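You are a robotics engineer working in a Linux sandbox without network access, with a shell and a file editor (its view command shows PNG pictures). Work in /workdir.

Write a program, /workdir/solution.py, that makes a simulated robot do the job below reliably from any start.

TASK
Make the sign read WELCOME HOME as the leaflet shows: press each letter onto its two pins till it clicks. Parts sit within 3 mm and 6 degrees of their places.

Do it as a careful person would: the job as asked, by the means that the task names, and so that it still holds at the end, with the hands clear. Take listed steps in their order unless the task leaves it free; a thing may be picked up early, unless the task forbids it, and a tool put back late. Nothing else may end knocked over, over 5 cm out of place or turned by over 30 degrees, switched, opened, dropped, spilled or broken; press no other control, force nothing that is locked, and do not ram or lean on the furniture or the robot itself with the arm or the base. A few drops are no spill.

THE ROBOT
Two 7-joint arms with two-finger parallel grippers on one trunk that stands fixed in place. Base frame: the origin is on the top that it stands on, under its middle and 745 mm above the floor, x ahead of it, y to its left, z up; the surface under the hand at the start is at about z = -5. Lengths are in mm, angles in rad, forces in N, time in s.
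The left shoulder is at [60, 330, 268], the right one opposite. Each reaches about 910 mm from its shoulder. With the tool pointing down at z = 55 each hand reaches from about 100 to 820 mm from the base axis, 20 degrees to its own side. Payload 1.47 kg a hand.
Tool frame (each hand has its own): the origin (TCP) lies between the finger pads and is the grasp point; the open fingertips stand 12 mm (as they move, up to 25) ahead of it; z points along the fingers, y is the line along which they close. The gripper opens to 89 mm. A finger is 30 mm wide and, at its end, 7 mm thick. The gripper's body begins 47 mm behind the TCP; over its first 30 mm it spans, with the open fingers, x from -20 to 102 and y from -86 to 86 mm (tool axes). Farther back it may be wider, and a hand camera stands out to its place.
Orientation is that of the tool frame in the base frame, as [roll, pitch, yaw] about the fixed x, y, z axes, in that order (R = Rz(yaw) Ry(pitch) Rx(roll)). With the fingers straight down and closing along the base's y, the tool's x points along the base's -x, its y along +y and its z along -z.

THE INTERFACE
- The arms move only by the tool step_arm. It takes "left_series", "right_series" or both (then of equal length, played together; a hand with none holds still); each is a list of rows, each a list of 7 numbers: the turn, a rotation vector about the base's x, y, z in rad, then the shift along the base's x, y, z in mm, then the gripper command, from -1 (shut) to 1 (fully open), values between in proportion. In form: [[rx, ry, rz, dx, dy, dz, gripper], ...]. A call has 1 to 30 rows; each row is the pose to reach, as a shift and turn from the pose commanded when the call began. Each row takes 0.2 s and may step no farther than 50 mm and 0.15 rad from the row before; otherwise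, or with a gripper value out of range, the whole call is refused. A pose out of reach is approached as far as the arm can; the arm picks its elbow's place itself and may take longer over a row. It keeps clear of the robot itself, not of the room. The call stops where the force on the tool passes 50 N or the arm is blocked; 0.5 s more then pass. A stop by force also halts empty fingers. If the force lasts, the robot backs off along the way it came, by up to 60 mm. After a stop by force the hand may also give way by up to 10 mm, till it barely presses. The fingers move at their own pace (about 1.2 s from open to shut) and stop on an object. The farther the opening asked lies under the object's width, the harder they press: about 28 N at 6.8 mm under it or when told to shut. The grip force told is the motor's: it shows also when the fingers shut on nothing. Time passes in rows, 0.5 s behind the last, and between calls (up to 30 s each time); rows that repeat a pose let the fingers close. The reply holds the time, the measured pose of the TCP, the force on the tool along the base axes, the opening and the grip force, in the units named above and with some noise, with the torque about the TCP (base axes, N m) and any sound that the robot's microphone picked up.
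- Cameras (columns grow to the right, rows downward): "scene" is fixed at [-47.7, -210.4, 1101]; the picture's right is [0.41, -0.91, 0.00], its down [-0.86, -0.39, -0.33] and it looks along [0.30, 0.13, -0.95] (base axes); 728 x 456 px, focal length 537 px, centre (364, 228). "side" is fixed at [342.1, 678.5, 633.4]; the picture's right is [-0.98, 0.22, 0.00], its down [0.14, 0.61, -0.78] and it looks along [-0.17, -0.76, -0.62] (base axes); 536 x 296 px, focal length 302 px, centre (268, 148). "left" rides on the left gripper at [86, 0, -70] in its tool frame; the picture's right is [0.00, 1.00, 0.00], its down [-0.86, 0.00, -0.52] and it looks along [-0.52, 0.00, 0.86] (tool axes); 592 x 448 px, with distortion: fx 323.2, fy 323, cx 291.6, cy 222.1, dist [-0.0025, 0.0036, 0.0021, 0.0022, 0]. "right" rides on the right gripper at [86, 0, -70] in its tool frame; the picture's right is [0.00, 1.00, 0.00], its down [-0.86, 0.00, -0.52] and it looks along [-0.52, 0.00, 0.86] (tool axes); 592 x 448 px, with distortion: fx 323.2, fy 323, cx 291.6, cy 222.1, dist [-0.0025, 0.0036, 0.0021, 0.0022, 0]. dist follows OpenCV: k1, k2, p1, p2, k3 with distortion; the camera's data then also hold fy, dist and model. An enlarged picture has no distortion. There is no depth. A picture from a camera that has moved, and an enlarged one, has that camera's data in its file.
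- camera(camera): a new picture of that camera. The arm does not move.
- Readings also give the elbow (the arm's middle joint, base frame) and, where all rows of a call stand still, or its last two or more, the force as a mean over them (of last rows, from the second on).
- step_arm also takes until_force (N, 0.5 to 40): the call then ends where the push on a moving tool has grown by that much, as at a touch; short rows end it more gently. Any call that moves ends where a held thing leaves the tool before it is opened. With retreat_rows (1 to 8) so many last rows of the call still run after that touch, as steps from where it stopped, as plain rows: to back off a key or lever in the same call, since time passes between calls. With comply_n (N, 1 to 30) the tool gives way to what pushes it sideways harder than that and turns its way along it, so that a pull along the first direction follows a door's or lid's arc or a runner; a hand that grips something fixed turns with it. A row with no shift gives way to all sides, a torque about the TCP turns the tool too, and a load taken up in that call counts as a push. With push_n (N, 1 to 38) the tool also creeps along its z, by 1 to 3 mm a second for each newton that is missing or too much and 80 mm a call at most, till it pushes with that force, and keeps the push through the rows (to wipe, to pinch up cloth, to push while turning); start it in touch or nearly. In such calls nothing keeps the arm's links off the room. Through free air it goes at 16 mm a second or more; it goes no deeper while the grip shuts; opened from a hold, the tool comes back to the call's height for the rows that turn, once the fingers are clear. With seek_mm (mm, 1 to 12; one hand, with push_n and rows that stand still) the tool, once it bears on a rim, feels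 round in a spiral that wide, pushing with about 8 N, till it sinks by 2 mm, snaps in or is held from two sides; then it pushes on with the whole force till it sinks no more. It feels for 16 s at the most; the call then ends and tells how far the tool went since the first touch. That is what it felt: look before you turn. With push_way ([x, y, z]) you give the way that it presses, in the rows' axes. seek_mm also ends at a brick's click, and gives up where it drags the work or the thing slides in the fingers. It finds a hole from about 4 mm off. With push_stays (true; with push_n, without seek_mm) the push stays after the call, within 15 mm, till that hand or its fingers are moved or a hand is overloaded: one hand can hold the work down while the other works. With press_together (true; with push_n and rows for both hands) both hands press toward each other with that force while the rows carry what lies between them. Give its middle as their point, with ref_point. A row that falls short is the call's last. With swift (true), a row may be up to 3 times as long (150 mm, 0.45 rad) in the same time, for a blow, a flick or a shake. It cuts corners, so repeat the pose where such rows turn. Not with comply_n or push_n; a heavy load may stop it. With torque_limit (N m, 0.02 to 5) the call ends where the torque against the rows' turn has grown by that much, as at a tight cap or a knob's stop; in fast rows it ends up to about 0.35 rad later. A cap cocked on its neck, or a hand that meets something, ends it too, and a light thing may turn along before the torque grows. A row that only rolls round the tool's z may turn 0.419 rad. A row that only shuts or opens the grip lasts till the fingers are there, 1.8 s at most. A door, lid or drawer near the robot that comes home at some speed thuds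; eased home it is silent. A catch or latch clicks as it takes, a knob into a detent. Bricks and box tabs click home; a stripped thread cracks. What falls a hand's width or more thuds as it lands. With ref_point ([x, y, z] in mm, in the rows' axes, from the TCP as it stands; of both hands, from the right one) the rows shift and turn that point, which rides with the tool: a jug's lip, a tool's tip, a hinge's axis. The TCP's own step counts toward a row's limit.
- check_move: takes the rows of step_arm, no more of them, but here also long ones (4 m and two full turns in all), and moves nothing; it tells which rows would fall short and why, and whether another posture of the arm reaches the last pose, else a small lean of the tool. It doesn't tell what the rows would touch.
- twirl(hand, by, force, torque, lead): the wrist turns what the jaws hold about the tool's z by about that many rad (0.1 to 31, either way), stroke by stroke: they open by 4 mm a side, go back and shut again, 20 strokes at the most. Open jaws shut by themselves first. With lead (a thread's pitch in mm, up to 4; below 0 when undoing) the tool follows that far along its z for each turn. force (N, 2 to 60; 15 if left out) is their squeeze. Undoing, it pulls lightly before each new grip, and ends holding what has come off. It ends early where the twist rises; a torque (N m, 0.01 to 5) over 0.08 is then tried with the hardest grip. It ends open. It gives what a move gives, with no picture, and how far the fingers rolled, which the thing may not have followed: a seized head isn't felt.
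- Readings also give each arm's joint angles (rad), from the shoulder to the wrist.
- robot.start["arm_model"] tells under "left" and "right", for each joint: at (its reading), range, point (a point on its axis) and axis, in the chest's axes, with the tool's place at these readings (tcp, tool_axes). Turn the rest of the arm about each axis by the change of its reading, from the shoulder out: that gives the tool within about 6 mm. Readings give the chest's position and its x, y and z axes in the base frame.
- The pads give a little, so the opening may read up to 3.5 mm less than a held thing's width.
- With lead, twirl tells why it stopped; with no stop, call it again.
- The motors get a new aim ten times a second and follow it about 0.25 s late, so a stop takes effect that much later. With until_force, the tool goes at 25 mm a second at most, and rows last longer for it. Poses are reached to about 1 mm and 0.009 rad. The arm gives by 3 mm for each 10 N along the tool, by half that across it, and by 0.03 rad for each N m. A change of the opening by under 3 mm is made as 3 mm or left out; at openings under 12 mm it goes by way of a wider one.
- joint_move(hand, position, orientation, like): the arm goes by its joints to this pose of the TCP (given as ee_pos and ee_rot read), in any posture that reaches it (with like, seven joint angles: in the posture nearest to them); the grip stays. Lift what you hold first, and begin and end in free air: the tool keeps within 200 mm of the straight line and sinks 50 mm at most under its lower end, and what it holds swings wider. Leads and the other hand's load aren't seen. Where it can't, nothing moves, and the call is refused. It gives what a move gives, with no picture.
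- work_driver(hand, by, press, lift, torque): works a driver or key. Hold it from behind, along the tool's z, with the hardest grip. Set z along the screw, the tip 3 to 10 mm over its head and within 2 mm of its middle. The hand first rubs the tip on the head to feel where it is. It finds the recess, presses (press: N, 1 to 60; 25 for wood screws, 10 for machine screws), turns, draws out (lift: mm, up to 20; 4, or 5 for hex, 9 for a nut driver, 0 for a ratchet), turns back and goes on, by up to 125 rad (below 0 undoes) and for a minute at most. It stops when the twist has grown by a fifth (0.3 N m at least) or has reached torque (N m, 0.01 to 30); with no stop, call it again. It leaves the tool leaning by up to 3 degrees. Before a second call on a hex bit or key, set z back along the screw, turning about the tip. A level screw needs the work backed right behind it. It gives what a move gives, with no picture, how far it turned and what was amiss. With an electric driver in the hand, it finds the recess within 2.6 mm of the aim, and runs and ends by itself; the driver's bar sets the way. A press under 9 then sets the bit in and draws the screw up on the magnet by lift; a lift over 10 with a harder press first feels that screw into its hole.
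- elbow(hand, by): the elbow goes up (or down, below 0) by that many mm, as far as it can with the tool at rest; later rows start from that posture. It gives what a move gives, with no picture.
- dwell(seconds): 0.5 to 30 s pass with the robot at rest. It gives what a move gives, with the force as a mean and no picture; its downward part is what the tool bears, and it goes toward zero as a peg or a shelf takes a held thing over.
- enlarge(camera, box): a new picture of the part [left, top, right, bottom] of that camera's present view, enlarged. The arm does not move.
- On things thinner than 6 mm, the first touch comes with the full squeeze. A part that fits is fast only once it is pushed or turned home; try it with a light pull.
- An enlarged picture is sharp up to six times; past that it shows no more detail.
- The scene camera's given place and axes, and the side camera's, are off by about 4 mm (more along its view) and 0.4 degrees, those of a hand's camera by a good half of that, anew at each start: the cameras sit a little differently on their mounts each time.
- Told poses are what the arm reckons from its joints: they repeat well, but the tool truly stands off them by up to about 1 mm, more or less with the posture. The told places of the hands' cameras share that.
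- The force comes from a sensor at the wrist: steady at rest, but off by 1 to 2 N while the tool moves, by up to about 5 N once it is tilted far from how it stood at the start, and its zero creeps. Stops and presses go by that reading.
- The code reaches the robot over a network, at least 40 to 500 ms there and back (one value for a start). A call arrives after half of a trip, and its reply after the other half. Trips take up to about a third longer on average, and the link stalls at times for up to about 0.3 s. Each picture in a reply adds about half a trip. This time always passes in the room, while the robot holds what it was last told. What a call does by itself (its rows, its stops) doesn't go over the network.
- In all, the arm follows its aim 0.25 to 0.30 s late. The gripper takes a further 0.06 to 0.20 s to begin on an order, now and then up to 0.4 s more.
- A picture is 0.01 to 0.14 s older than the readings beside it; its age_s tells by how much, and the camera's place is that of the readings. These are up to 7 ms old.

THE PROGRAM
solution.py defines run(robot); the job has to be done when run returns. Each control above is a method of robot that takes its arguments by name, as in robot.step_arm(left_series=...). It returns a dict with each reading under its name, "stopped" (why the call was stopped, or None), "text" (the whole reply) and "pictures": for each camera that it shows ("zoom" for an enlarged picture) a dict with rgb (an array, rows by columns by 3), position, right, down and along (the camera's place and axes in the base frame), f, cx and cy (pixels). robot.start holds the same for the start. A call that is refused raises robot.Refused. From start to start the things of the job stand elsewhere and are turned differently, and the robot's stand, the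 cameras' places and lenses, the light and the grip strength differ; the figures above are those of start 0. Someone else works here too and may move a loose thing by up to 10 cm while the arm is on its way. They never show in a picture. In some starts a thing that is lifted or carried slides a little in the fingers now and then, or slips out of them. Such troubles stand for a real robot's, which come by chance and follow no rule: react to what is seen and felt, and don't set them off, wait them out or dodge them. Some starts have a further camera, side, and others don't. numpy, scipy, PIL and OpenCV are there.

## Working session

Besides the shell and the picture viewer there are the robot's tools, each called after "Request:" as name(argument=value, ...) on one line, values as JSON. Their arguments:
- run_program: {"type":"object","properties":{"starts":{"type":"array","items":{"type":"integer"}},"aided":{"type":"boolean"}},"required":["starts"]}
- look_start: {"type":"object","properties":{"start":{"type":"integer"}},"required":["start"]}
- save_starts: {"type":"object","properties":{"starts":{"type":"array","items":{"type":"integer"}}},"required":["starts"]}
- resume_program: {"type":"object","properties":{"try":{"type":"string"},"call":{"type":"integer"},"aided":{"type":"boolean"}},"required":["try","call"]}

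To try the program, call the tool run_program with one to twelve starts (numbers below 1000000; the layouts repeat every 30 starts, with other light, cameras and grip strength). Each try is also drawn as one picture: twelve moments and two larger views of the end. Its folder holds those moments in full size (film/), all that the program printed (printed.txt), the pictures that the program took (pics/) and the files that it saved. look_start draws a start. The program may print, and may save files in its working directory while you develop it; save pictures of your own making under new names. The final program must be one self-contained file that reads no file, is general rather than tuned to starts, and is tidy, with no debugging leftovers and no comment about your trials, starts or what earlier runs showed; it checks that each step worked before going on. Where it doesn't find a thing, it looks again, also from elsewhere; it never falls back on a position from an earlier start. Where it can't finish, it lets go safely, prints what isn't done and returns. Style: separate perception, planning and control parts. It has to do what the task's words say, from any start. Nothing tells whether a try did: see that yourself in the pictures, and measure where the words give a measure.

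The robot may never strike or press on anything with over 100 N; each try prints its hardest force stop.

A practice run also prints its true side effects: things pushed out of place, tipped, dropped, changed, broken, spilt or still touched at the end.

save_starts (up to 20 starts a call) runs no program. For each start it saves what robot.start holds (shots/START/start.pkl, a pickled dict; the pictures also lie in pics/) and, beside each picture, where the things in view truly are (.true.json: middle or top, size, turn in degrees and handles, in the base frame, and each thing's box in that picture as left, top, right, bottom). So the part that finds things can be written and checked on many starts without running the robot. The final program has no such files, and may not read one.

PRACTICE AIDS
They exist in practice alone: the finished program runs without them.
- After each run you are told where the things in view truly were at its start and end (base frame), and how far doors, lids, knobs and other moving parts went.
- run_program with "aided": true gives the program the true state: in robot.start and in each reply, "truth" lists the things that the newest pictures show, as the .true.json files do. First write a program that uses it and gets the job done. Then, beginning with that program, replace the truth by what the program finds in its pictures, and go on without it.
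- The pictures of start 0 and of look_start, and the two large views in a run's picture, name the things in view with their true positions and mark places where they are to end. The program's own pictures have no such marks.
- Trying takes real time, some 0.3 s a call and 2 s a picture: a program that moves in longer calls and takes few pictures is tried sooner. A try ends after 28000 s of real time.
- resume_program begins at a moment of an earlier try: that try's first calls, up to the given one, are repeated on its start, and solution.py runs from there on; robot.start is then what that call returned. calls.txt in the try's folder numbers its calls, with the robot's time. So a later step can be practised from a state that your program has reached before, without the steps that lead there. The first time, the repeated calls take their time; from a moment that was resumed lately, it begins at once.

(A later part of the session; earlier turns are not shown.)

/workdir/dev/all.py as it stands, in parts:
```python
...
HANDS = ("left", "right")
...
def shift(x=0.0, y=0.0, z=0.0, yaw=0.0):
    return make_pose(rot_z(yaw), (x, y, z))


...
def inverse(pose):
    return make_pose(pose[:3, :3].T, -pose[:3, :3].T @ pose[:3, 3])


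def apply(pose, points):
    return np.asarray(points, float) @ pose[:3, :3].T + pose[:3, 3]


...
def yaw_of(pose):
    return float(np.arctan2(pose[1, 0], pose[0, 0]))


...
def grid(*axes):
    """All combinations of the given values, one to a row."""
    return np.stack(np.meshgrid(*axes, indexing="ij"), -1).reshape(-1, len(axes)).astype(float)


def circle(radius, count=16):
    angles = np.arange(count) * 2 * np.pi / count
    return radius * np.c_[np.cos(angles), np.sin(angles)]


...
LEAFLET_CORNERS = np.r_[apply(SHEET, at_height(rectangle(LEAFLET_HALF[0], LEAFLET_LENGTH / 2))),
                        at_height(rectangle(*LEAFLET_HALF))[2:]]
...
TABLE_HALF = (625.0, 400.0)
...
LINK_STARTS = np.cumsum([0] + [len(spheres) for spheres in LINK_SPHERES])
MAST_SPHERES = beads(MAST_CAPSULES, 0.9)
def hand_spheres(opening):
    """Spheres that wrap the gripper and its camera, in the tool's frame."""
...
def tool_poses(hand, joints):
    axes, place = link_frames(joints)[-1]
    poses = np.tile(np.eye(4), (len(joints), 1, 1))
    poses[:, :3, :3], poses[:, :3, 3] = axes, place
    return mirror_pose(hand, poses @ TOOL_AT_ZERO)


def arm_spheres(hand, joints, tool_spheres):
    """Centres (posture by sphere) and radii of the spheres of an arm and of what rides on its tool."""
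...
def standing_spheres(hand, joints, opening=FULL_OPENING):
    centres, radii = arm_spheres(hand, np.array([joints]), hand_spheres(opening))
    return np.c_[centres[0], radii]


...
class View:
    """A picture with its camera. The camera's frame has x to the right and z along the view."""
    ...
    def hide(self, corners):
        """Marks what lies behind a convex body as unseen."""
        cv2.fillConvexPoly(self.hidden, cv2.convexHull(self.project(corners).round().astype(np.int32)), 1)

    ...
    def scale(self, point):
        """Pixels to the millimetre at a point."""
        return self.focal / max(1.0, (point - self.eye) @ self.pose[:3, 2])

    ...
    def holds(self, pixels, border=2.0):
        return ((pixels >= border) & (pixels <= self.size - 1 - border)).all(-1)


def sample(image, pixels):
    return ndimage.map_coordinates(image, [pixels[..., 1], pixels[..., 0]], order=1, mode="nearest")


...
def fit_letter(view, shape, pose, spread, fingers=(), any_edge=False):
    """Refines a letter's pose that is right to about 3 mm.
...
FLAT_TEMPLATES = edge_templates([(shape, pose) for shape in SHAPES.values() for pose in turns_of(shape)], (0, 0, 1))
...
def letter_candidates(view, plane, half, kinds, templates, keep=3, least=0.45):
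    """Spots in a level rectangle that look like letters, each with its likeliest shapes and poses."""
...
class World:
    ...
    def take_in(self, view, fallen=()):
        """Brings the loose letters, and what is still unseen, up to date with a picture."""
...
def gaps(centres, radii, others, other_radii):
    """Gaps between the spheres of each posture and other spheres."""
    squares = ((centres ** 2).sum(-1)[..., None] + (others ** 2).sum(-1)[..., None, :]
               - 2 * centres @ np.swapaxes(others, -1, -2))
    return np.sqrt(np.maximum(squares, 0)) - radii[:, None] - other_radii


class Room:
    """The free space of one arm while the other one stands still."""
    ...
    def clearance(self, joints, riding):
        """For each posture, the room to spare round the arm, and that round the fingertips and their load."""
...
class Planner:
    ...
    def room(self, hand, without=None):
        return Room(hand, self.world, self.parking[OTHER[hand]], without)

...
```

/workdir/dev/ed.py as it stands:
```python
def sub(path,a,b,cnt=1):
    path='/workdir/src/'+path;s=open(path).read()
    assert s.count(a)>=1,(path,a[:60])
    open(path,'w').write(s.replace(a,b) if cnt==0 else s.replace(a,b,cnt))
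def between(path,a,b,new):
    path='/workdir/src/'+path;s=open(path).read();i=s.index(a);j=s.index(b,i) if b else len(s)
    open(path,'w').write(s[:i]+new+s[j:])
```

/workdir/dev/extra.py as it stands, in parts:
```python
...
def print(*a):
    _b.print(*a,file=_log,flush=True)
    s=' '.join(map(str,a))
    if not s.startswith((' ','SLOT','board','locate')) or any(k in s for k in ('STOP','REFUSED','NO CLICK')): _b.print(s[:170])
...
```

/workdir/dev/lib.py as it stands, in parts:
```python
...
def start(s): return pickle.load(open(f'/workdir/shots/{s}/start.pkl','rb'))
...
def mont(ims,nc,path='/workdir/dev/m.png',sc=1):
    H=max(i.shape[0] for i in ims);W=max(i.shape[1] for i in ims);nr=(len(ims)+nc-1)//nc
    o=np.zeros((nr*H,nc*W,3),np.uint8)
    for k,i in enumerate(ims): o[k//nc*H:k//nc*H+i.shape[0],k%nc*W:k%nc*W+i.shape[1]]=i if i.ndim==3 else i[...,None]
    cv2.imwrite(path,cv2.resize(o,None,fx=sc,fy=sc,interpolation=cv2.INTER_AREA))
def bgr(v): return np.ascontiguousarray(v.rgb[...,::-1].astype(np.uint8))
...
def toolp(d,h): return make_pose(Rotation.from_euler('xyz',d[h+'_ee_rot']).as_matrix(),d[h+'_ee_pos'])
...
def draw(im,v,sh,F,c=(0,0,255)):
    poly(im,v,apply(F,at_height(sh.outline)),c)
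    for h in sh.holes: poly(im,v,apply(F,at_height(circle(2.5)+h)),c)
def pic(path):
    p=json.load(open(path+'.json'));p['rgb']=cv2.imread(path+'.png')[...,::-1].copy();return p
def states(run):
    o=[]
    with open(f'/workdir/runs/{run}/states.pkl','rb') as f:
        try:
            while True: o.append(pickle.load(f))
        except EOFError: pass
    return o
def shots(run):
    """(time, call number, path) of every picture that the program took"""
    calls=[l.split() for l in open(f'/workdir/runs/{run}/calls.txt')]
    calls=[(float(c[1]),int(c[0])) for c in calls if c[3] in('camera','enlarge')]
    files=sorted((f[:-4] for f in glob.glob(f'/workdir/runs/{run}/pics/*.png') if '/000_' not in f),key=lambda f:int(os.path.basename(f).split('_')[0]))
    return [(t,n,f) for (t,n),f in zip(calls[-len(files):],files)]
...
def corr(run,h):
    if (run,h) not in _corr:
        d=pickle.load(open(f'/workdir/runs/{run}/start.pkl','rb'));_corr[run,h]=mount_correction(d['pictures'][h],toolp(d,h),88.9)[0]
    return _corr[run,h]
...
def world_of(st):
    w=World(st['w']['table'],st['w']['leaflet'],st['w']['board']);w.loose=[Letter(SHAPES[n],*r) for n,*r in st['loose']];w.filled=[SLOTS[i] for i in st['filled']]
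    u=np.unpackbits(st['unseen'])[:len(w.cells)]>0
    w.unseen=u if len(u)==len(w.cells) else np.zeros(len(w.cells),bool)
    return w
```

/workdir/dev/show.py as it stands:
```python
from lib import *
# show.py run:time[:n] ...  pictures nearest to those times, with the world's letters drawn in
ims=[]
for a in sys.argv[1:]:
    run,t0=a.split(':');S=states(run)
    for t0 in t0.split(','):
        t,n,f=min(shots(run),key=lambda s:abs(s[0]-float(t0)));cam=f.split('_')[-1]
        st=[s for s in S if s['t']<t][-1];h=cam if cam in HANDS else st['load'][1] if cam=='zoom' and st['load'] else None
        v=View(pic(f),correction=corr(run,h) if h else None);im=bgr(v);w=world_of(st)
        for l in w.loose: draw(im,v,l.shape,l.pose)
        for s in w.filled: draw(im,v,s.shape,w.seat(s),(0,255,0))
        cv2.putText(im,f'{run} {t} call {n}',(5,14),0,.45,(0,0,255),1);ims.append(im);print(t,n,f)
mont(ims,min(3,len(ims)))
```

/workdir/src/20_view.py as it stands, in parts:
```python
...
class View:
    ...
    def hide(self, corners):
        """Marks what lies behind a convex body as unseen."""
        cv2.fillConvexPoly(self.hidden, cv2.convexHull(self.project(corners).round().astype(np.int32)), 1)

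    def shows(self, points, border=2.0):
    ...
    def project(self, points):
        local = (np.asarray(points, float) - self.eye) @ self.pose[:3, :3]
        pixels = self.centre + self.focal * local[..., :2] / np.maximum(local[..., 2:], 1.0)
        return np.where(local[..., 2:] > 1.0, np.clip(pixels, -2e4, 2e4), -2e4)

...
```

```bash
cd /workdir && ls runs; grep -n "562\.\|did not get" -B8 -A6 runs/013_start5/log.txt | head -60; cat > dev/t18.py <<'E'
from lib import *
run='013_start22';S=states(run)
for t,n,f in shots(run):
    if n==135:
        st=[s for s in S if s['t']<t][-1];w=world_of(st);st2=[s for s in S if s['t']>=t-1][0]
        p=pic(f);print(t,f,st['t'],st2['t'],st2['asked'])
        sp=np.concatenate([MAST_SPHERES]+[standing_spheres(h,st2['q'][h],st2['asked'][h]) for h in HANDS])
        v=View(p,sp,corr(run,'left'))
        c=letter_candidates(v,w.table@shift(z=16),TABLE_HALF,*FLAT_TEMPLATES)
        im=bgr(v);im[v.hidden>0]//=2
        for g in c:
            for sh,pose in g:
                ps,su=fit_letter(v,sh,pose,(6,6,2,.01,.01,.1));print(sh.name,pose[:3,3],ps[:3,3],round(su,2));draw(im,v,sh,ps)
            print()
        mont([im,bgr(v)],2)
E
cd dev && python3 t18.py
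```

```text
003_start0
004_start22
005_start22
006_start22
007_start22
008_start22
008_start5
009_start22
010_start5
011_start22
012_start22
013_start22
013_start5
014_start5
229-   jm right [ 464. -416.  153.] [ 0.27 -0.3  -0.33  2.76  1.32 -0.02  0.87] off 3.0 dq 0.16 t 548.3
230-   jm right [ 434. -470.  147.] [ 0.23 -0.32 -0.39  2.78  1.48 -0.1   0.7 ] off 3.0 dq 0.17 t 549.6
231-   jm right [ 383. -521.  135.] [ 0.18 -0.34 -0.46  2.79  1.67 -0.2   0.49] off 20.0 dq 0.18 t 550.7
232-   jm right [ 351. -540.  126.] [ 0.15 -0.35 -0.5   2.8   1.78 -0.25  0.38] off 4.0 dq 0.25 t 552.6
233-   jm right [ 298. -557.  112.] [ 0.12 -0.37 -0.56  2.81  1.94 -0.33  0.21] off 5.0 dq 0.2 t 553.7
234-   jm right [ 269. -559.  104.] [ 0.09 -0.38 -0.59  2.82  2.02 -0.37  0.12] off 2.0 dq 0.11 t 554.7
235-   jm right [ 125. -467.   73.] [-0.05 -0.46 -0.8   2.87  2.61 -0.67 -0.5 ] off 6.0 dq 0.64 t 556.3
236-  seen [ 132.97 -463.81    9.17] 1.0 0.002
237:M: the fingers did not get hold of it 562.5
238- pick [ 132.97 -463.81    9.17] -82 right 2 lean 0.0 play 14.0 cost 6.5 4.6
239-   jm right [ 134. -476.   71.] [ 0.11 -0.46 -0.92  2.84  2.54 -0.68 -1.98] off 11.0 dq 1.51 t 566.2
240-  seen [ 133.03 -464.21    9.31] 1.0 0.002
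241-  grip 0.8 27.2 F [0.1, -0.2, 0.2] off [ 0.42  0.2  -0.67]
242- mount 0.5
243-   jm right [ 173. -520.   75.] [ 0.19 -0.44 -0.86  2.84  2.32 -0.59 -1.61] off 6.0 dq 0.33 t 575.6
282.5 /workdir/runs/013_start22/pics/168_left 282.3 282.3 {'left': 63.4, 'right': 0.0}
M [528.05 167.31   7.27] [527.25 167.4    7.08] 1.0
W [526.06 167.44   7.27] [526.77 167.43   6.94] 0.2
E [525.68 161.45   7.27] [526.23 160.71   7.5 ] 0.38

L [375.32 128.9    7.27] [370.   126.48   3.41] 0.71
L [375.32 128.9    7.27] [370.   126.82   3.35] 0.59
L [379.31 128.65   7.27] [374.5  128.33   5.93] 0.25

L [523.   -38.78   7.27] [524.42 -43.53   8.05] 0.37
L [524.74 -42.9    7.27] [525.51 -48.17   7.27] 0.22
M [532.98 -39.42   7.27] [532.73 -40.34   8.49] 0.33

L [374.3  112.93   7.27] [370.6  108.95   3.88] 0.44
L [367.56 101.33   7.27] [363.3   96.86   4.59] 0.35
L [375.06 124.91   7.27] [369.66 126.19   3.11] 0.71

L [530.41  14.85   7.27] [529.92  15.54   6.92] 0.33
H [529.9    6.87   7.27] [529.4    6.6    7.32] 0.23
L [532.02   8.74   7.27] [532.26   9.42   7.16] 0.18

L [530.28  12.86   7.27] [530.88  13.15   7.34] 0.31
H [529.9    6.87   7.27] [529.4    6.6    7.32] 0.23
L [532.02   8.74   7.27] [532.26   9.42   7.16] 0.18

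L [498.37 173.2    7.27] [497.34 171.48   5.89] 0.49
E [505.72 162.71   7.27] [506.74 163.92   7.43] 0.23
E [508.22 170.57   7.27] [507.9  169.21   8.73] 0.25

L [525.45 189.52   7.27] [526.58 187.09   5.73] 0.27
L [525.45 189.52   7.27] [524.79 189.5    8.37] 0.23
C [529.7  193.26   7.27] [530.67 190.97   7.48] 0.19

L [570.9  -41.82   7.27] [571.92 -39.88   9.71] 0.5
L [566.66 -45.56   7.27] [565.1  -47.73   8.11] 0.15
H [574.89 -42.08   7.27] [575.16 -38.51   9.23] 0.43

L [550.56 -46.54   7.27] [551.35 -45.37  10.17] 0.5
L [546.32 -50.28   7.27] [546.19 -52.16   7.43] 0.15
L [542.45 -48.03   7.27] [544.1  -48.93  10.05] 0.54

L [494.68 -43.     7.27] [494.17 -43.19   7.32] 0.45
L [503.17 -35.52   7.27] [503.23 -36.46   7.48] 0.3
E [494.8  -41.     7.27] [494.33 -52.9    1.67] 0.48

L [367.3   97.34   7.27] [362.95  93.19   4.17] 0.38
L [373.54 100.95   7.27] [370.77  97.18   4.04] 0.48
L [375.79 104.82   7.27] [373.74 104.55   5.82] 0.2

L [559.21  -5.01   7.27] [559.15  -5.69   6.89] 0.41
L [559.21  -5.01   7.27] [559.08  -5.57   6.86] 0.4
H [561.21  -5.13   7.27] [562.1   -4.21   7.27] 0.27

L [527.08  57.15   7.27] [527.09  56.56   6.99] 0.17
L [529.83  69.     7.27] [528.53  67.07   7.25] 0.2
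L [538.67  50.4    7.27] [538.41  49.31   7.19] 0.32

L [398.13 109.42   7.27] [392.39 106.26   3.96] 0.47
H [402.5  115.15   7.27] [402.55 115.17   8.19] 0.51
L [404.24 111.03   7.27] [400.42 108.15   3.84] 0.33

L [557.87 163.41   7.27] [557.09 162.93   7.35] 0.39
H [559.73 161.29   7.27] [560.18 162.46   7.38] 0.33
L [558.12 167.41   7.27] [556.91 166.11   8.06] 0.25

L [326.75  89.89   7.27] [326.78  88.35   6.76] 0.18
L [338.85  91.13   7.27] [342.16  91.16   6.73] 0.23
W [325.99  77.92   7.27] [334.76  88.45  17.13] 0.61

L [533.26  -3.36   7.27] [535.22  -4.32   7.24] 0.33
W [532.25 -19.33   7.27] [530.3  -13.68   6.1 ] 0.39
M [532.5  -15.34   7.27] [532.52 -14.33   7.58] 0.13

L [571.03 -39.83   7.27] [571.81 -39.05  10.04] 0.5
L [562.57 -15.24   7.27] [562.21 -14.56   7.28] 0.4
H [564.56 -15.37   7.27] [565.86 -16.12   7.43] 0.3

L [397.37  97.44   7.27] [392.28  96.34   3.83] 0.55
L [397.24  95.44   7.27] [391.91  94.96   3.52] 0.55
H [401.99 107.17   7.27] [402.76 108.85   8.33] 0.48

L [397.27 127.51   7.27] [391.9  126.35   3.62] 0.46
L [397.27 127.51   7.27] [394.96 125.34   4.12] 0.52
H [402.5  115.15   7.27] [402.55 115.17   8.19] 0.51

L [337.59  71.17   7.27] [338.02  69.66   7.  ] 0.14
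L [329.1   63.69   7.27] [329.67  65.3    7.4 ] 0.35
W [325.99  77.92   7.27] [334.76  88.45  17.13] 0.61

M [525.93 165.44   7.27] [527.25 167.4    7.08] 1.0
E [525.68 161.45   7.27] [526.23 160.71   7.5 ] 0.38
E [525.55 159.45   7.27] [526.21 160.55   7.01] 0.43

L [503.17 -35.52   7.27] [503.23 -36.46   7.48] 0.3
E [494.8  -41.     7.27] [494.33 -52.9    1.67] 0.48
L [494.8  -41.     7.27] [494.37 -41.8    7.45] 0.25

L [549.38  29.68   7.27] [548.48  32.95   7.72] 0.27
L [550.62  17.58   7.27] [552.34  19.48   7.33] 0.31
L [547.26  27.81   7.27] [548.6   29.34   7.1 ] 0.2

L [507.5   64.4    7.27] [508.76  63.82   7.4 ] 0.3
H [503.    56.67   7.27] [501.18  56.81   6.01] 0.28
L [505.63  66.53   7.27] [505.03  67.34   7.18] 0.25

L [342.97  92.87   7.27] [343.8   92.08   7.51] 0.24
L [330.87  91.64   7.27] [328.15  90.05   7.72] 0.19
E [340.34  83.02   7.27] [337.95  80.77   6.41] 0.21

L [530.54  16.85   7.27] [529.75  15.91   6.85] 0.31
H [528.54  16.98   7.27] [526.75  15.01   6.73] 0.23
L [530.54  16.85   7.27] [530.16  15.51   6.48] 0.19

L [504.05 -21.55   7.27] [505.69 -20.06   6.97] 0.3
M [497.94 -23.17   7.27] [497.16 -32.65   2.67] 0.37
E [497.68 -27.16   7.27] [496.01 -40.94   1.92] 0.44
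```

```bash
cd /workdir && grep -n "t 28[0-9]\.\| 28[0-9]\.[0-9]$" -B6 -A6 runs/013_start22/log.txt | cut -c1-200| head -50; cat > dev/t18.py <<'E'
from lib import *
run='013_start22';S=states(run)
for s in S:
    if 270<s['t']<292: print(s['t'],[(n,p[:3,3].round(1),round(np.degrees(yaw_of(p))),round(su,2),round(d,2)) for n,p,su,d in s['loose'] if n=='M'])
E
cd dev && python3 t18.py; sed -n '/^ *2[5-9][0-9] /p' ../runs/013_start5/calls.txt | grep " 5[56][0-9]\." | cut -c1-220
```

```text
100-SLOT M 268.5
101- pick [523.59 161.55  10.09] -8 left 0 lean 0.0 play 14.0 cost 1.3 0.0
102-   jm right [ 372. -421.  199.] [-0.27 -0.47 -0.02  2.57 -0.    1.04 -0.47] off 3.0 dq 0.93 t 272.1
103-   jm right [ 151. -563.  300.] [-1.2  -0.81  0.    2.49  0.    1.46 -0.  ] off 8.0 dq 0.95 t 274.1
104-   jm left [419. 489. 225.] [-0.41 -0.25 -0.    2.31 -0.01  1.08  0.91] off 3.0 dq 0.89 t 276.8
105-   jm left [523. 153.  72.] [ 0.34  0.31  0.02  2.13 -0.01  0.71  1.8 ] off 1.0 dq 0.89 t 279.6
106:M: it does not show from over it 282.3
107- pick [523.59 161.55  10.09] -8 left 0 lean 0.0 play 14.0 cost 1.3 0.0
108:   jm left [523. 153. 202.] [ 0.37  0.11 -0.01  1.98  0.    1.05 -1.35] off 2.0 dq 3.15 t 287.9
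109:   jm left [523. 153.  72.] [ 0.37  0.31 -0.    2.13  0.    0.71 -1.35] off 4.0 dq 0.34 t 289.2
110-  seen [526.57 167.38   7.4 ] 1.0 0.001
111-  grip 0.6 27.1 F [0.4, 0.4, 0.5] off [ 0.06  0.36 -0.2 ]
112- mount 1.0
113-   jm left [519.  89. 199.] [ 0.42  0.19  0.07  1.89 -0.02  1.06 -1.5 ] off 2.0 dq 0.37 t 298.3
114-   jm left [ 377. -182.   69.] [ 1.04  0.62 -0.03  1.64  0.02  0.88 -2.13] off 8.0 dq 0.64 t 299.9
115-  held 0.56 [-0.3   0.41 -0.59] [ 0.15 -0.17 -0.2 ] w 50.0
272.1 [('M', array([ 541. , -410.6,   11.3]), 86, np.float64(0.97), np.float64(0.78)), ('M', array([523.6, 161.6,  10.1]), -8, np.float64(0.85), np.float64(0.8))]
274.1 [('M', array([ 541. , -410.6,   11.3]), 86, np.float64(0.97), np.float64(0.78)), ('M', array([523.6, 161.6,  10.1]), -8, np.float64(0.85), np.float64(0.8))]
276.8 [('M', array([ 541. , -410.6,   11.3]), 86, np.float64(0.97), np.float64(0.78)), ('M', array([523.6, 161.6,  10.1]), -8, np.float64(0.85), np.float64(0.8))]
279.6 [('M', array([ 541. , -410.6,   11.3]), 86, np.float64(0.97), np.float64(0.78)), ('M', array([523.6, 161.6,  10.1]), -8, np.float64(0.85), np.float64(0.8))]
282.3 [('M', array([ 541. , -410.6,   11.3]), 86, np.float64(0.97), np.float64(0.78)), ('M', array([523.6, 161.6,  10.1]), -8, np.float64(0.85), np.float64(0.8))]
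287.9 [('M', array([ 541. , -410.6,   11.3]), 86, np.float64(0.97), np.float64(0.78)), ('M', array([523.6, 161.6,  10.1]), -8, np.float64(0.85), np.float64(0.8))]
289.2 [('M', array([526.6, 167.4,   7.4]), -9, np.float64(1.0), np.float64(1.94)), ('M', array([ 541. , -410.6,   11.3]), 86, np.float64(0.97), np.float64(0.78))]
290.9 [('M', array([526.6, 167.4,   7.4]), -9, np.float64(1.0), np.float64(1.94)), ('M', array([ 541. , -410.6,   11.3]), 86, np.float64(0.97), np.float64(0.78))]
280 550.7 s joint_move
281 552.6 s joint_move
282 553.7 s joint_move
283 554.7 s joint_move
284 556.3 s joint_move
285 558.3 s step_arm
286 558.4 s camera
287 559.9 s step_arm
288 561.2 s step_arm
289 562.5 s step_arm
290 566.2 s joint_move
291 566.3 s camera
292 567.8 s step_arm
293 569.9 s step_arm
```

```bash
cd /workdir && cat > dev/t18.py <<'E'
from lib import *
run='013_start22';S=states(run)
for t,n,f in shots(run):
    if n==135:
        st=[s for s in S if s['t']<t][-2];w=world_of(st);st2=[s for s in S if s['t']>=t-1][0]
        p=pic(f)
        sp=np.concatenate([MAST_SPHERES]+[standing_spheres(h,st2['q'][h],st2['asked'][h]) for h in HANDS])
        v=View(p,sp,corr(run,'left'));v.hide(apply(w.leaflet,LEAFLET_CORNERS*1.01))
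        w.take_in(v);print([(l.shape.name,l.pose[:3,3],l.support) for l in w.loose])
        im=bgr(v);im[v.hidden>0]//=2;mont([im,bgr(v)],2)
run='013_start5';S=states(run)
for s in S:
    if 556<s['t']<572: print(s['t'],tool_poses('right',s['q']['right'][None])[0][:3,3],s['asked'],s['q']['right'])
E
cd dev && python3 t18.py; grep -n "pick.*-46[0-9]\|pick.*-45[0-9]\|pick.*-47" ../runs/013_start5/log.txt
```

```text
[('O', array([ 239.51, -422.24,    5.86]), np.float64(1.0)), ('E', array([ 352.16, -429.43,    8.35]), np.float64(0.8187672493100276)), ('M', array([ 540.98, -410.59,   11.25]), np.float64(0.9683544303797469)), ('M', array([523.59, 161.55,  10.09]), np.float64(0.8548499651081646)), ('H', array([528.77, 327.45,  10.43]), np.float64(1.0)), ('E', array([254.13, 389.7 ,  12.34]), np.float64(1.0))]
556.3 [ 125.86 -466.6    73.32] {'left': 0.0, 'right': 63.4} [-0.03 -0.47 -0.81  2.88  2.59 -0.67 -0.48]
558.3 [ 125.65 -466.14   72.98] {'left': 0.0, 'right': 63.4} [-0.03 -0.47 -0.82  2.88  2.59 -0.67 -0.48]
559.9 [ 123.88 -465.18   45.18] {'left': 0.0, 'right': 63.4} [ 0.04 -0.34 -0.92  2.9   2.59 -0.53 -0.49]
561.2 [ 124.7  -464.94   37.33] {'left': 0.0, 'right': 63.4} [ 0.09 -0.29 -0.96  2.89  2.61 -0.48 -0.5 ]
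562.5 [ 124.48 -464.75   71.34] {'left': 0.0, 'right': 63.4} [-0.03 -0.48 -0.81  2.89  2.58 -0.67 -0.47]
566.2 [ 134.92 -475.91   71.67] {'left': 0.0, 'right': 63.4} [ 0.15 -0.49 -0.94  2.85  2.51 -0.69 -1.93]
567.8 [ 135.29 -476.46   44.94] {'left': 0.0, 'right': 63.4} [ 0.25 -0.37 -1.08  2.86  2.5  -0.55 -1.94]
569.9 [ 133.28 -476.11   19.75] {'left': 0.0, 'right': 0.0} [ 0.46 -0.25 -1.31  2.87  2.5  -0.41 -1.95]
221: pick [ 133.19 -465.6    11.1 ] -82 right 0 lean 0.0 play 14.0 cost 5.7 4.6
238: pick [ 132.97 -463.81    9.17] -82 right 2 lean 0.0 play 14.0 cost 6.5 4.6
```

View /workdir/dev/m.png

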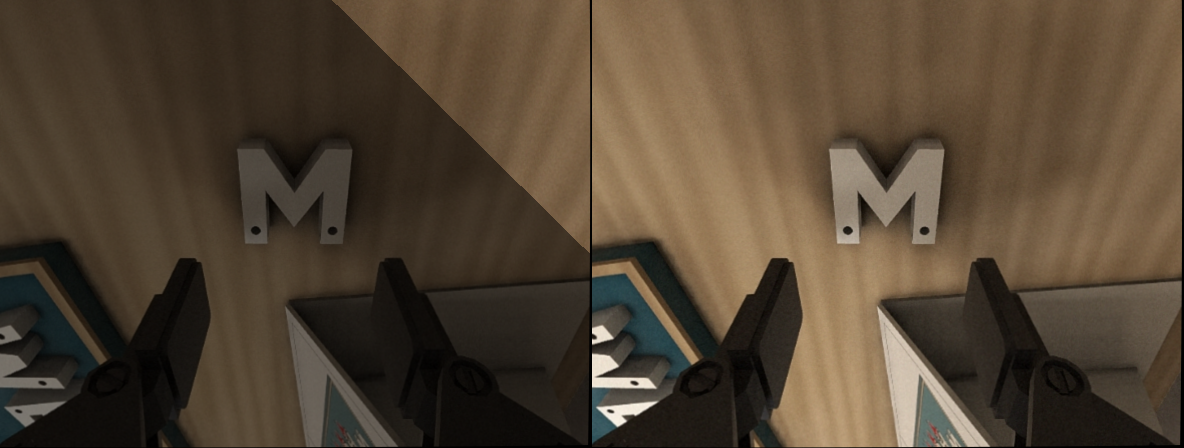

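```bash
cd /workdir && cat > dev/p.py <<'E'
from ed import *
sub('20_view.py','''        cv2.fillConvexPoly(self.hidden, cv2.convexHull(self.project(corners).round().astype(np.int32)), 1)
''','''        depths = (corners - self.eye) @ self.pose[:3, 2] - 12.0
        ahead = depths > 0
        cuts = [a + (b - a) * near / (near - far) for b, far in zip(corners[~ahead], depths[~ahead])
                for a, near in zip(corners[ahead], depths[ahead])]
        if ahead.any():
            outline = self.project(np.vstack([corners[ahead], *cuts])).round().astype(np.int32)
            cv2.fillConvexPoly(self.hidden, cv2.convexHull(outline), 1)
''')
E
cd dev && python3 p.py && cat > t18.py <<'E'
from lib import *
run='013_start5';S=states(run)
for s in S:
    if 556<s['t']<572:
        q=s['q']['right'];w=world_of(s);room=Room('right',w,s['q']['left'])
        c,r=arm_spheres('right',q[None],hand_spheres(63.4));c=c[0]
        g=gaps(c[None,LINK_STARTS[5]:],r[LINK_STARTS[5]:],c[None,:LINK_STARTS[3]],r[:LINK_STARTS[3]])[0];i,j=np.unravel_index(g.argmin(),g.shape)
        g2=gaps(c[None,LINK_STARTS[7]:],r[LINK_STARTS[7]:],c[None,LINK_STARTS[3]:LINK_STARTS[6]],r[LINK_STARTS[3]:LINK_STARTS[6]])[0];i2,j2=np.unravel_index(g2.argmin(),g2.shape)
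        print(s['t'],room.clearance(q[None],hand_spheres(63.4)),g.min(),i+LINK_STARTS[5],j,g2.min(),i2,j2+LINK_STARTS[3])
print(LINK_STARTS)
E
python3 t18.py; cat ../runs/013_start5/printed.txt | tail -20; ls ../runs/013_start5 ../runs/013_start5/film
```

```text
556.3 (array([27.44]), array([41.96])) 33.44179643305969 76 3 52.208655793436805 48 48
558.3 (array([27.12]), array([43.37])) 33.1179614282925 76 3 52.208655793436805 48 48
559.9 (array([26.]), array([17.3])) 32.00249863392054 76 2 52.27215212902868 48 48
561.2 (array([25.8]), array([10.77])) 31.798305766644262 76 2 52.29103166969605 48 48
562.5 (array([24.93]), array([41.92])) 30.927027859781887 76 3 52.21041283729306 48 48
566.2 (array([42.73]), array([42.02])) 66.093018429094 55 12 48.73103629434782 45 48
567.8 (array([41.95]), array([16.56])) 66.55503975428553 54 12 48.72100893340122 45 48
569.9 (array([18.17]), array([4.35])) 65.28575730090125 53 12 48.64385872378679 45 48
[ 0  8 15 25 31 41 49 57]
E: it came down beside its pins 114.1
  STOP 373.9 stopped in row 4 (right hand): the held thing left the tool; the commanded pose is now the measured one
E: it slipped out of the fingers 373.9
M: the fingers did not get hold of it 562.5
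RESULT 11 11 689.3
real 952 cpu 34
../runs/013_start5:
calls.txt
film
film.png
log.txt
pics
printed.txt
solution.py
start.pkl
states.pkl

../runs/013_start5/film:
00_0s.png
01_23s.png
02_64s.png
03_90s.png
04_117s.png
05_171s.png
06_214s.png
07_301s.png
08_374s.png
09_466s.png
10_640s.png
11_694s.png
```

```bash
cd /workdir/dev && python3 show.py 013_start5:558.4,566.3 && python3 -c "
import cv2,numpy as np
a=cv2.imread('m.png');b=cv2.imread('../runs/013_start5/pics/000_scene.png');b=cv2.resize(b,None,fx=a.shape[1]/b.shape[1],fy=a.shape[1]/b.shape[1]);cv2.imwrite('m.png',np.vstack([a,b]))"
```

```text
558.4 286 /workdir/runs/013_start5/pics/331_right
566.3 291 /workdir/runs/013_start5/pics/336_right
```

View /workdir/dev/m.png

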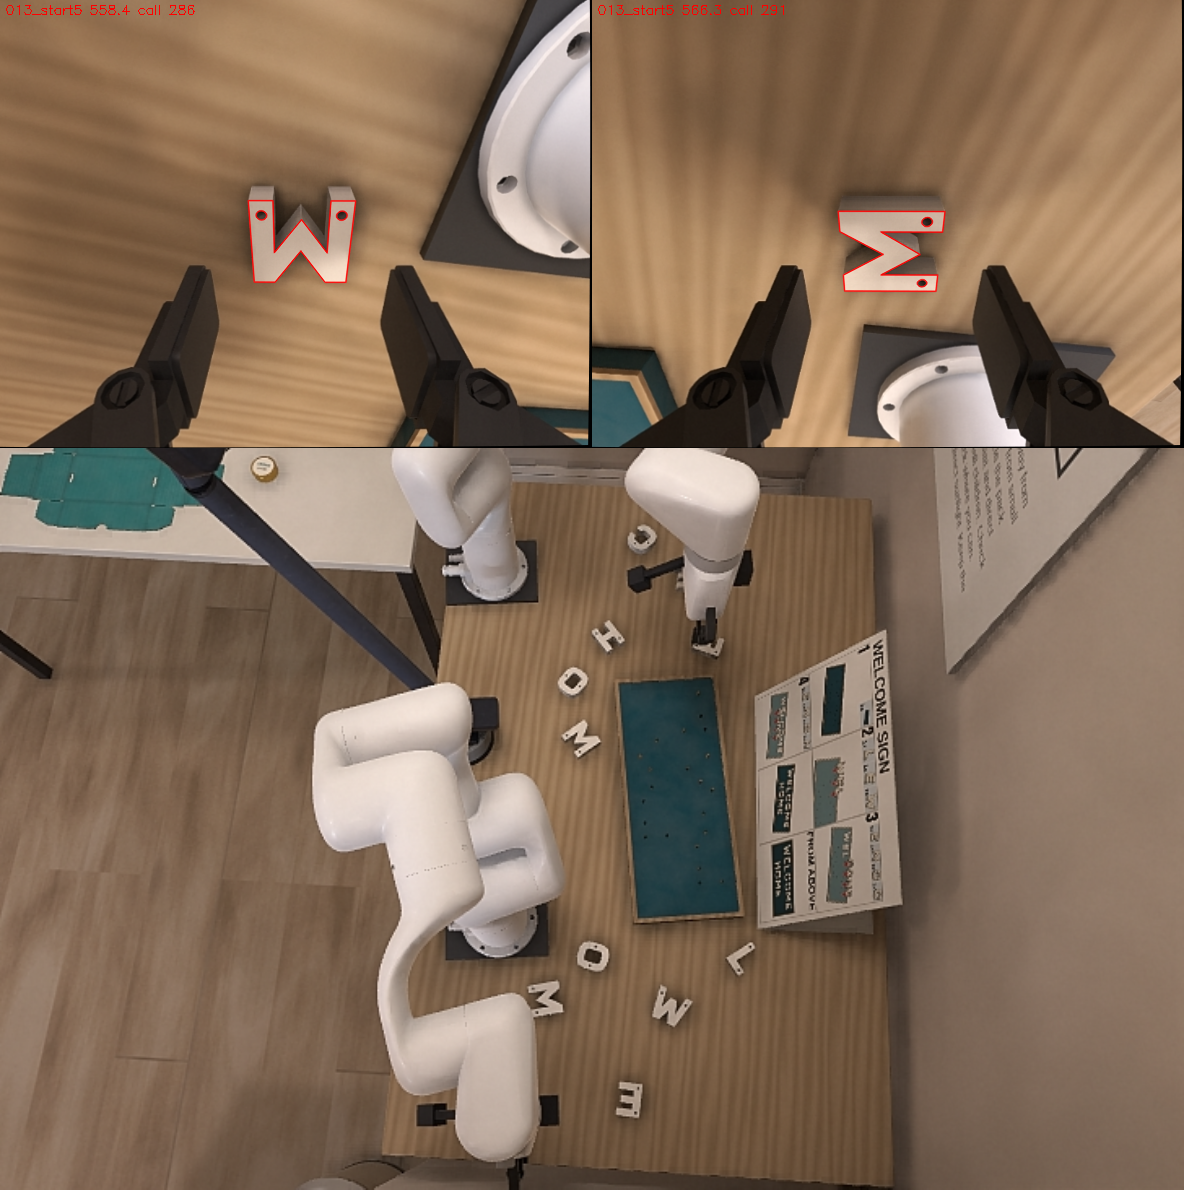

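```bash
cd /workdir/dev && cat > t19.py <<'E'
from lib import *
ims=[]
for s in (5,2,7):
  d=start(s);v=View(d['pictures']['scene'])
  for h in HANDS:
    T=toolp(d,h);c=v.project(apply(T,(0,0,-110)));K=5
    im=cv2.resize(cv2.getRectSubPix(bgr(v),(100,100),tuple(map(float,c))),None,fx=K,fy=K,interpolation=cv2.INTER_CUBIC)
    im=cv2.resize(cv2.getRectSubPix(bgr(v),(130,130),tuple(map(float,c))),None,fx=4,fy=4,interpolation=cv2.INTER_CUBIC);K=4
    for sp in standing_spheres(h,d[h+'_joint angles'])[LINK_STARTS[6]:]:
        if sp[3]>10:
            p=(v.project(sp[:3])-c+65)*K;cv2.circle(im,tuple(int(x) for x in p),int(sp[3]*v.scale(sp[:3])*K),(0,0,255),1)
    ims.append(im)
mont(ims,3)
E
python3 t19.py
```

```text
(no output)
```

View /workdir/dev/m.png

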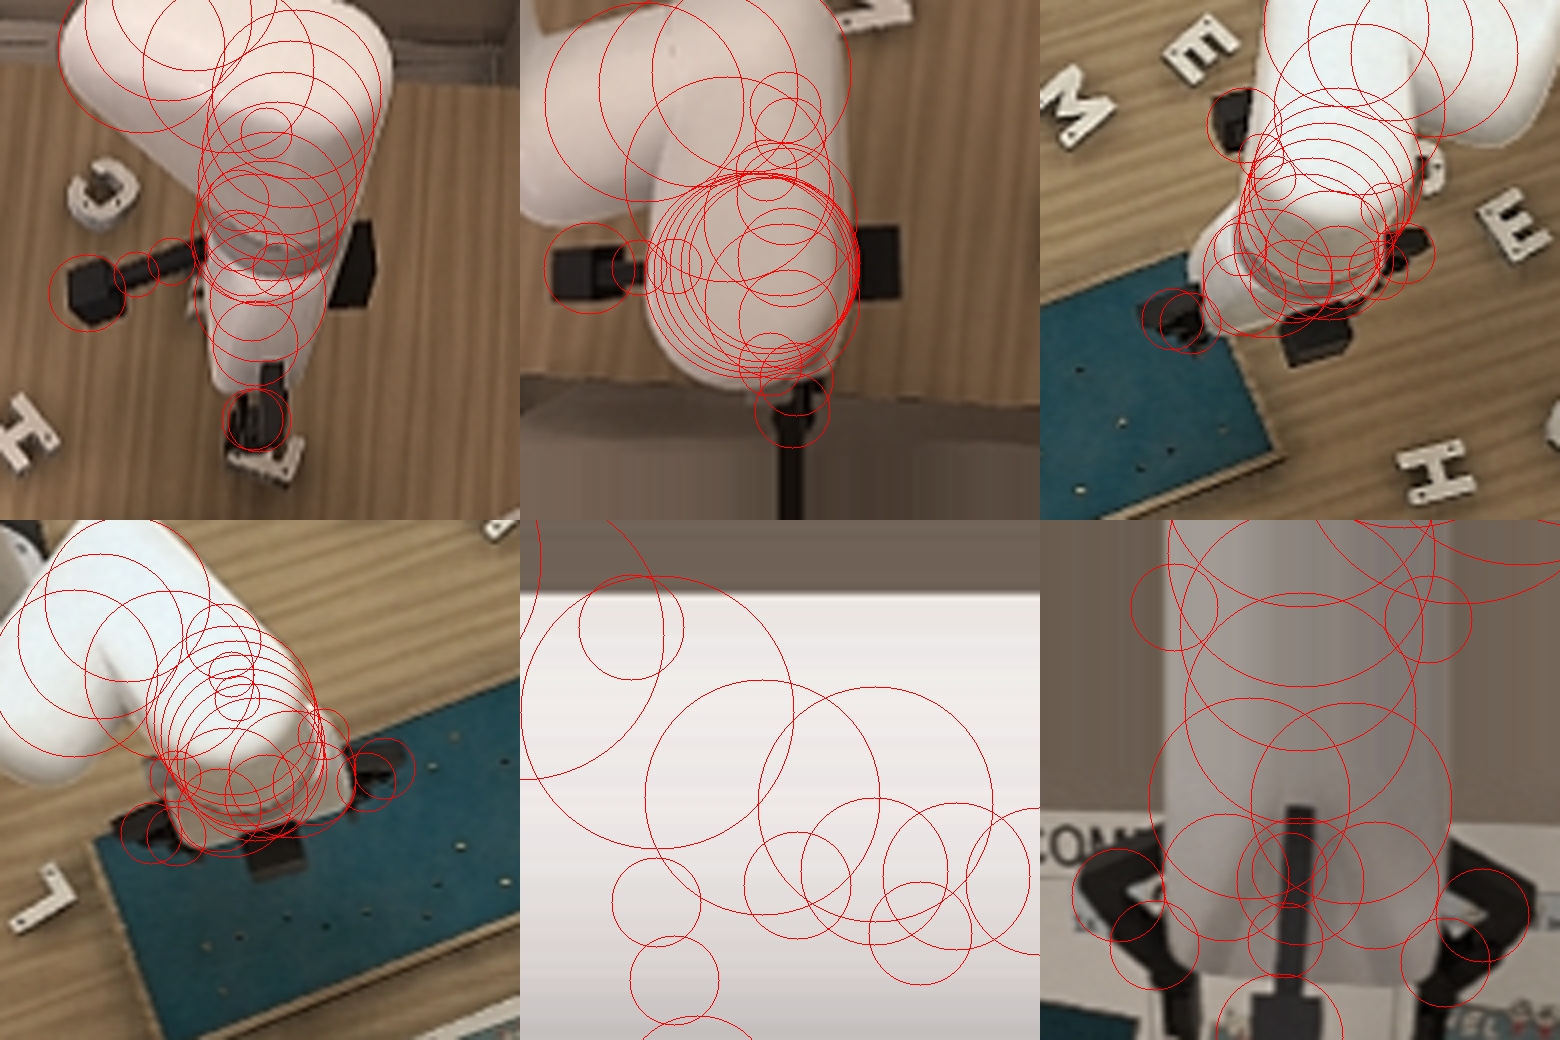

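```bash
cd /workdir/dev && cat > t19.py <<'E'
from lib import *
G=grid(np.arange(-90,-20,2),np.arange(-40,41,2),np.arange(-190,-70,2));num=np.zeros(len(G));den=num.copy();ims=[]
B=grid((-62,-38),(-17,17),(-150,-110))
for s in range(30):
  d=start(s)
  for cam in ('scene','side'):
    if cam not in d['pictures']: continue
    v=View(d['pictures'][cam])
    for h in HANDS:
      T=toolp(d,h);c=v.project(apply(T,(-50,0,-130)));e=apply(inverse(T),v.eye)-(-50,0,-130)
      if not v.holds(c,15) or e[0]/np.linalg.norm(e)>.2: continue
      g=v.rgb.mean(2)
      if sample(g,c[None])[0]>60: continue
      num+=sample(g,v.project(apply(T,G)))<60;den+=1
print(den[0]);P=G[num/den>.8];print(P.min(0),P.max(0),len(P))
P=G[num/den>.7];print(P.min(0),P.max(0),len(P))
R=(num/den).reshape(35,41,60);mont([cv2.resize((255*R.max(k)).astype(np.uint8),None,fx=6,fy=6,interpolation=0) for k in range(3)],3)
E
python3 t19.py
```

```text
25.0
[ -56.  -18. -136.] [-36.  14. -72.] 2790
[ -58.  -20. -142.] [-34.  20. -72.] 4780
```

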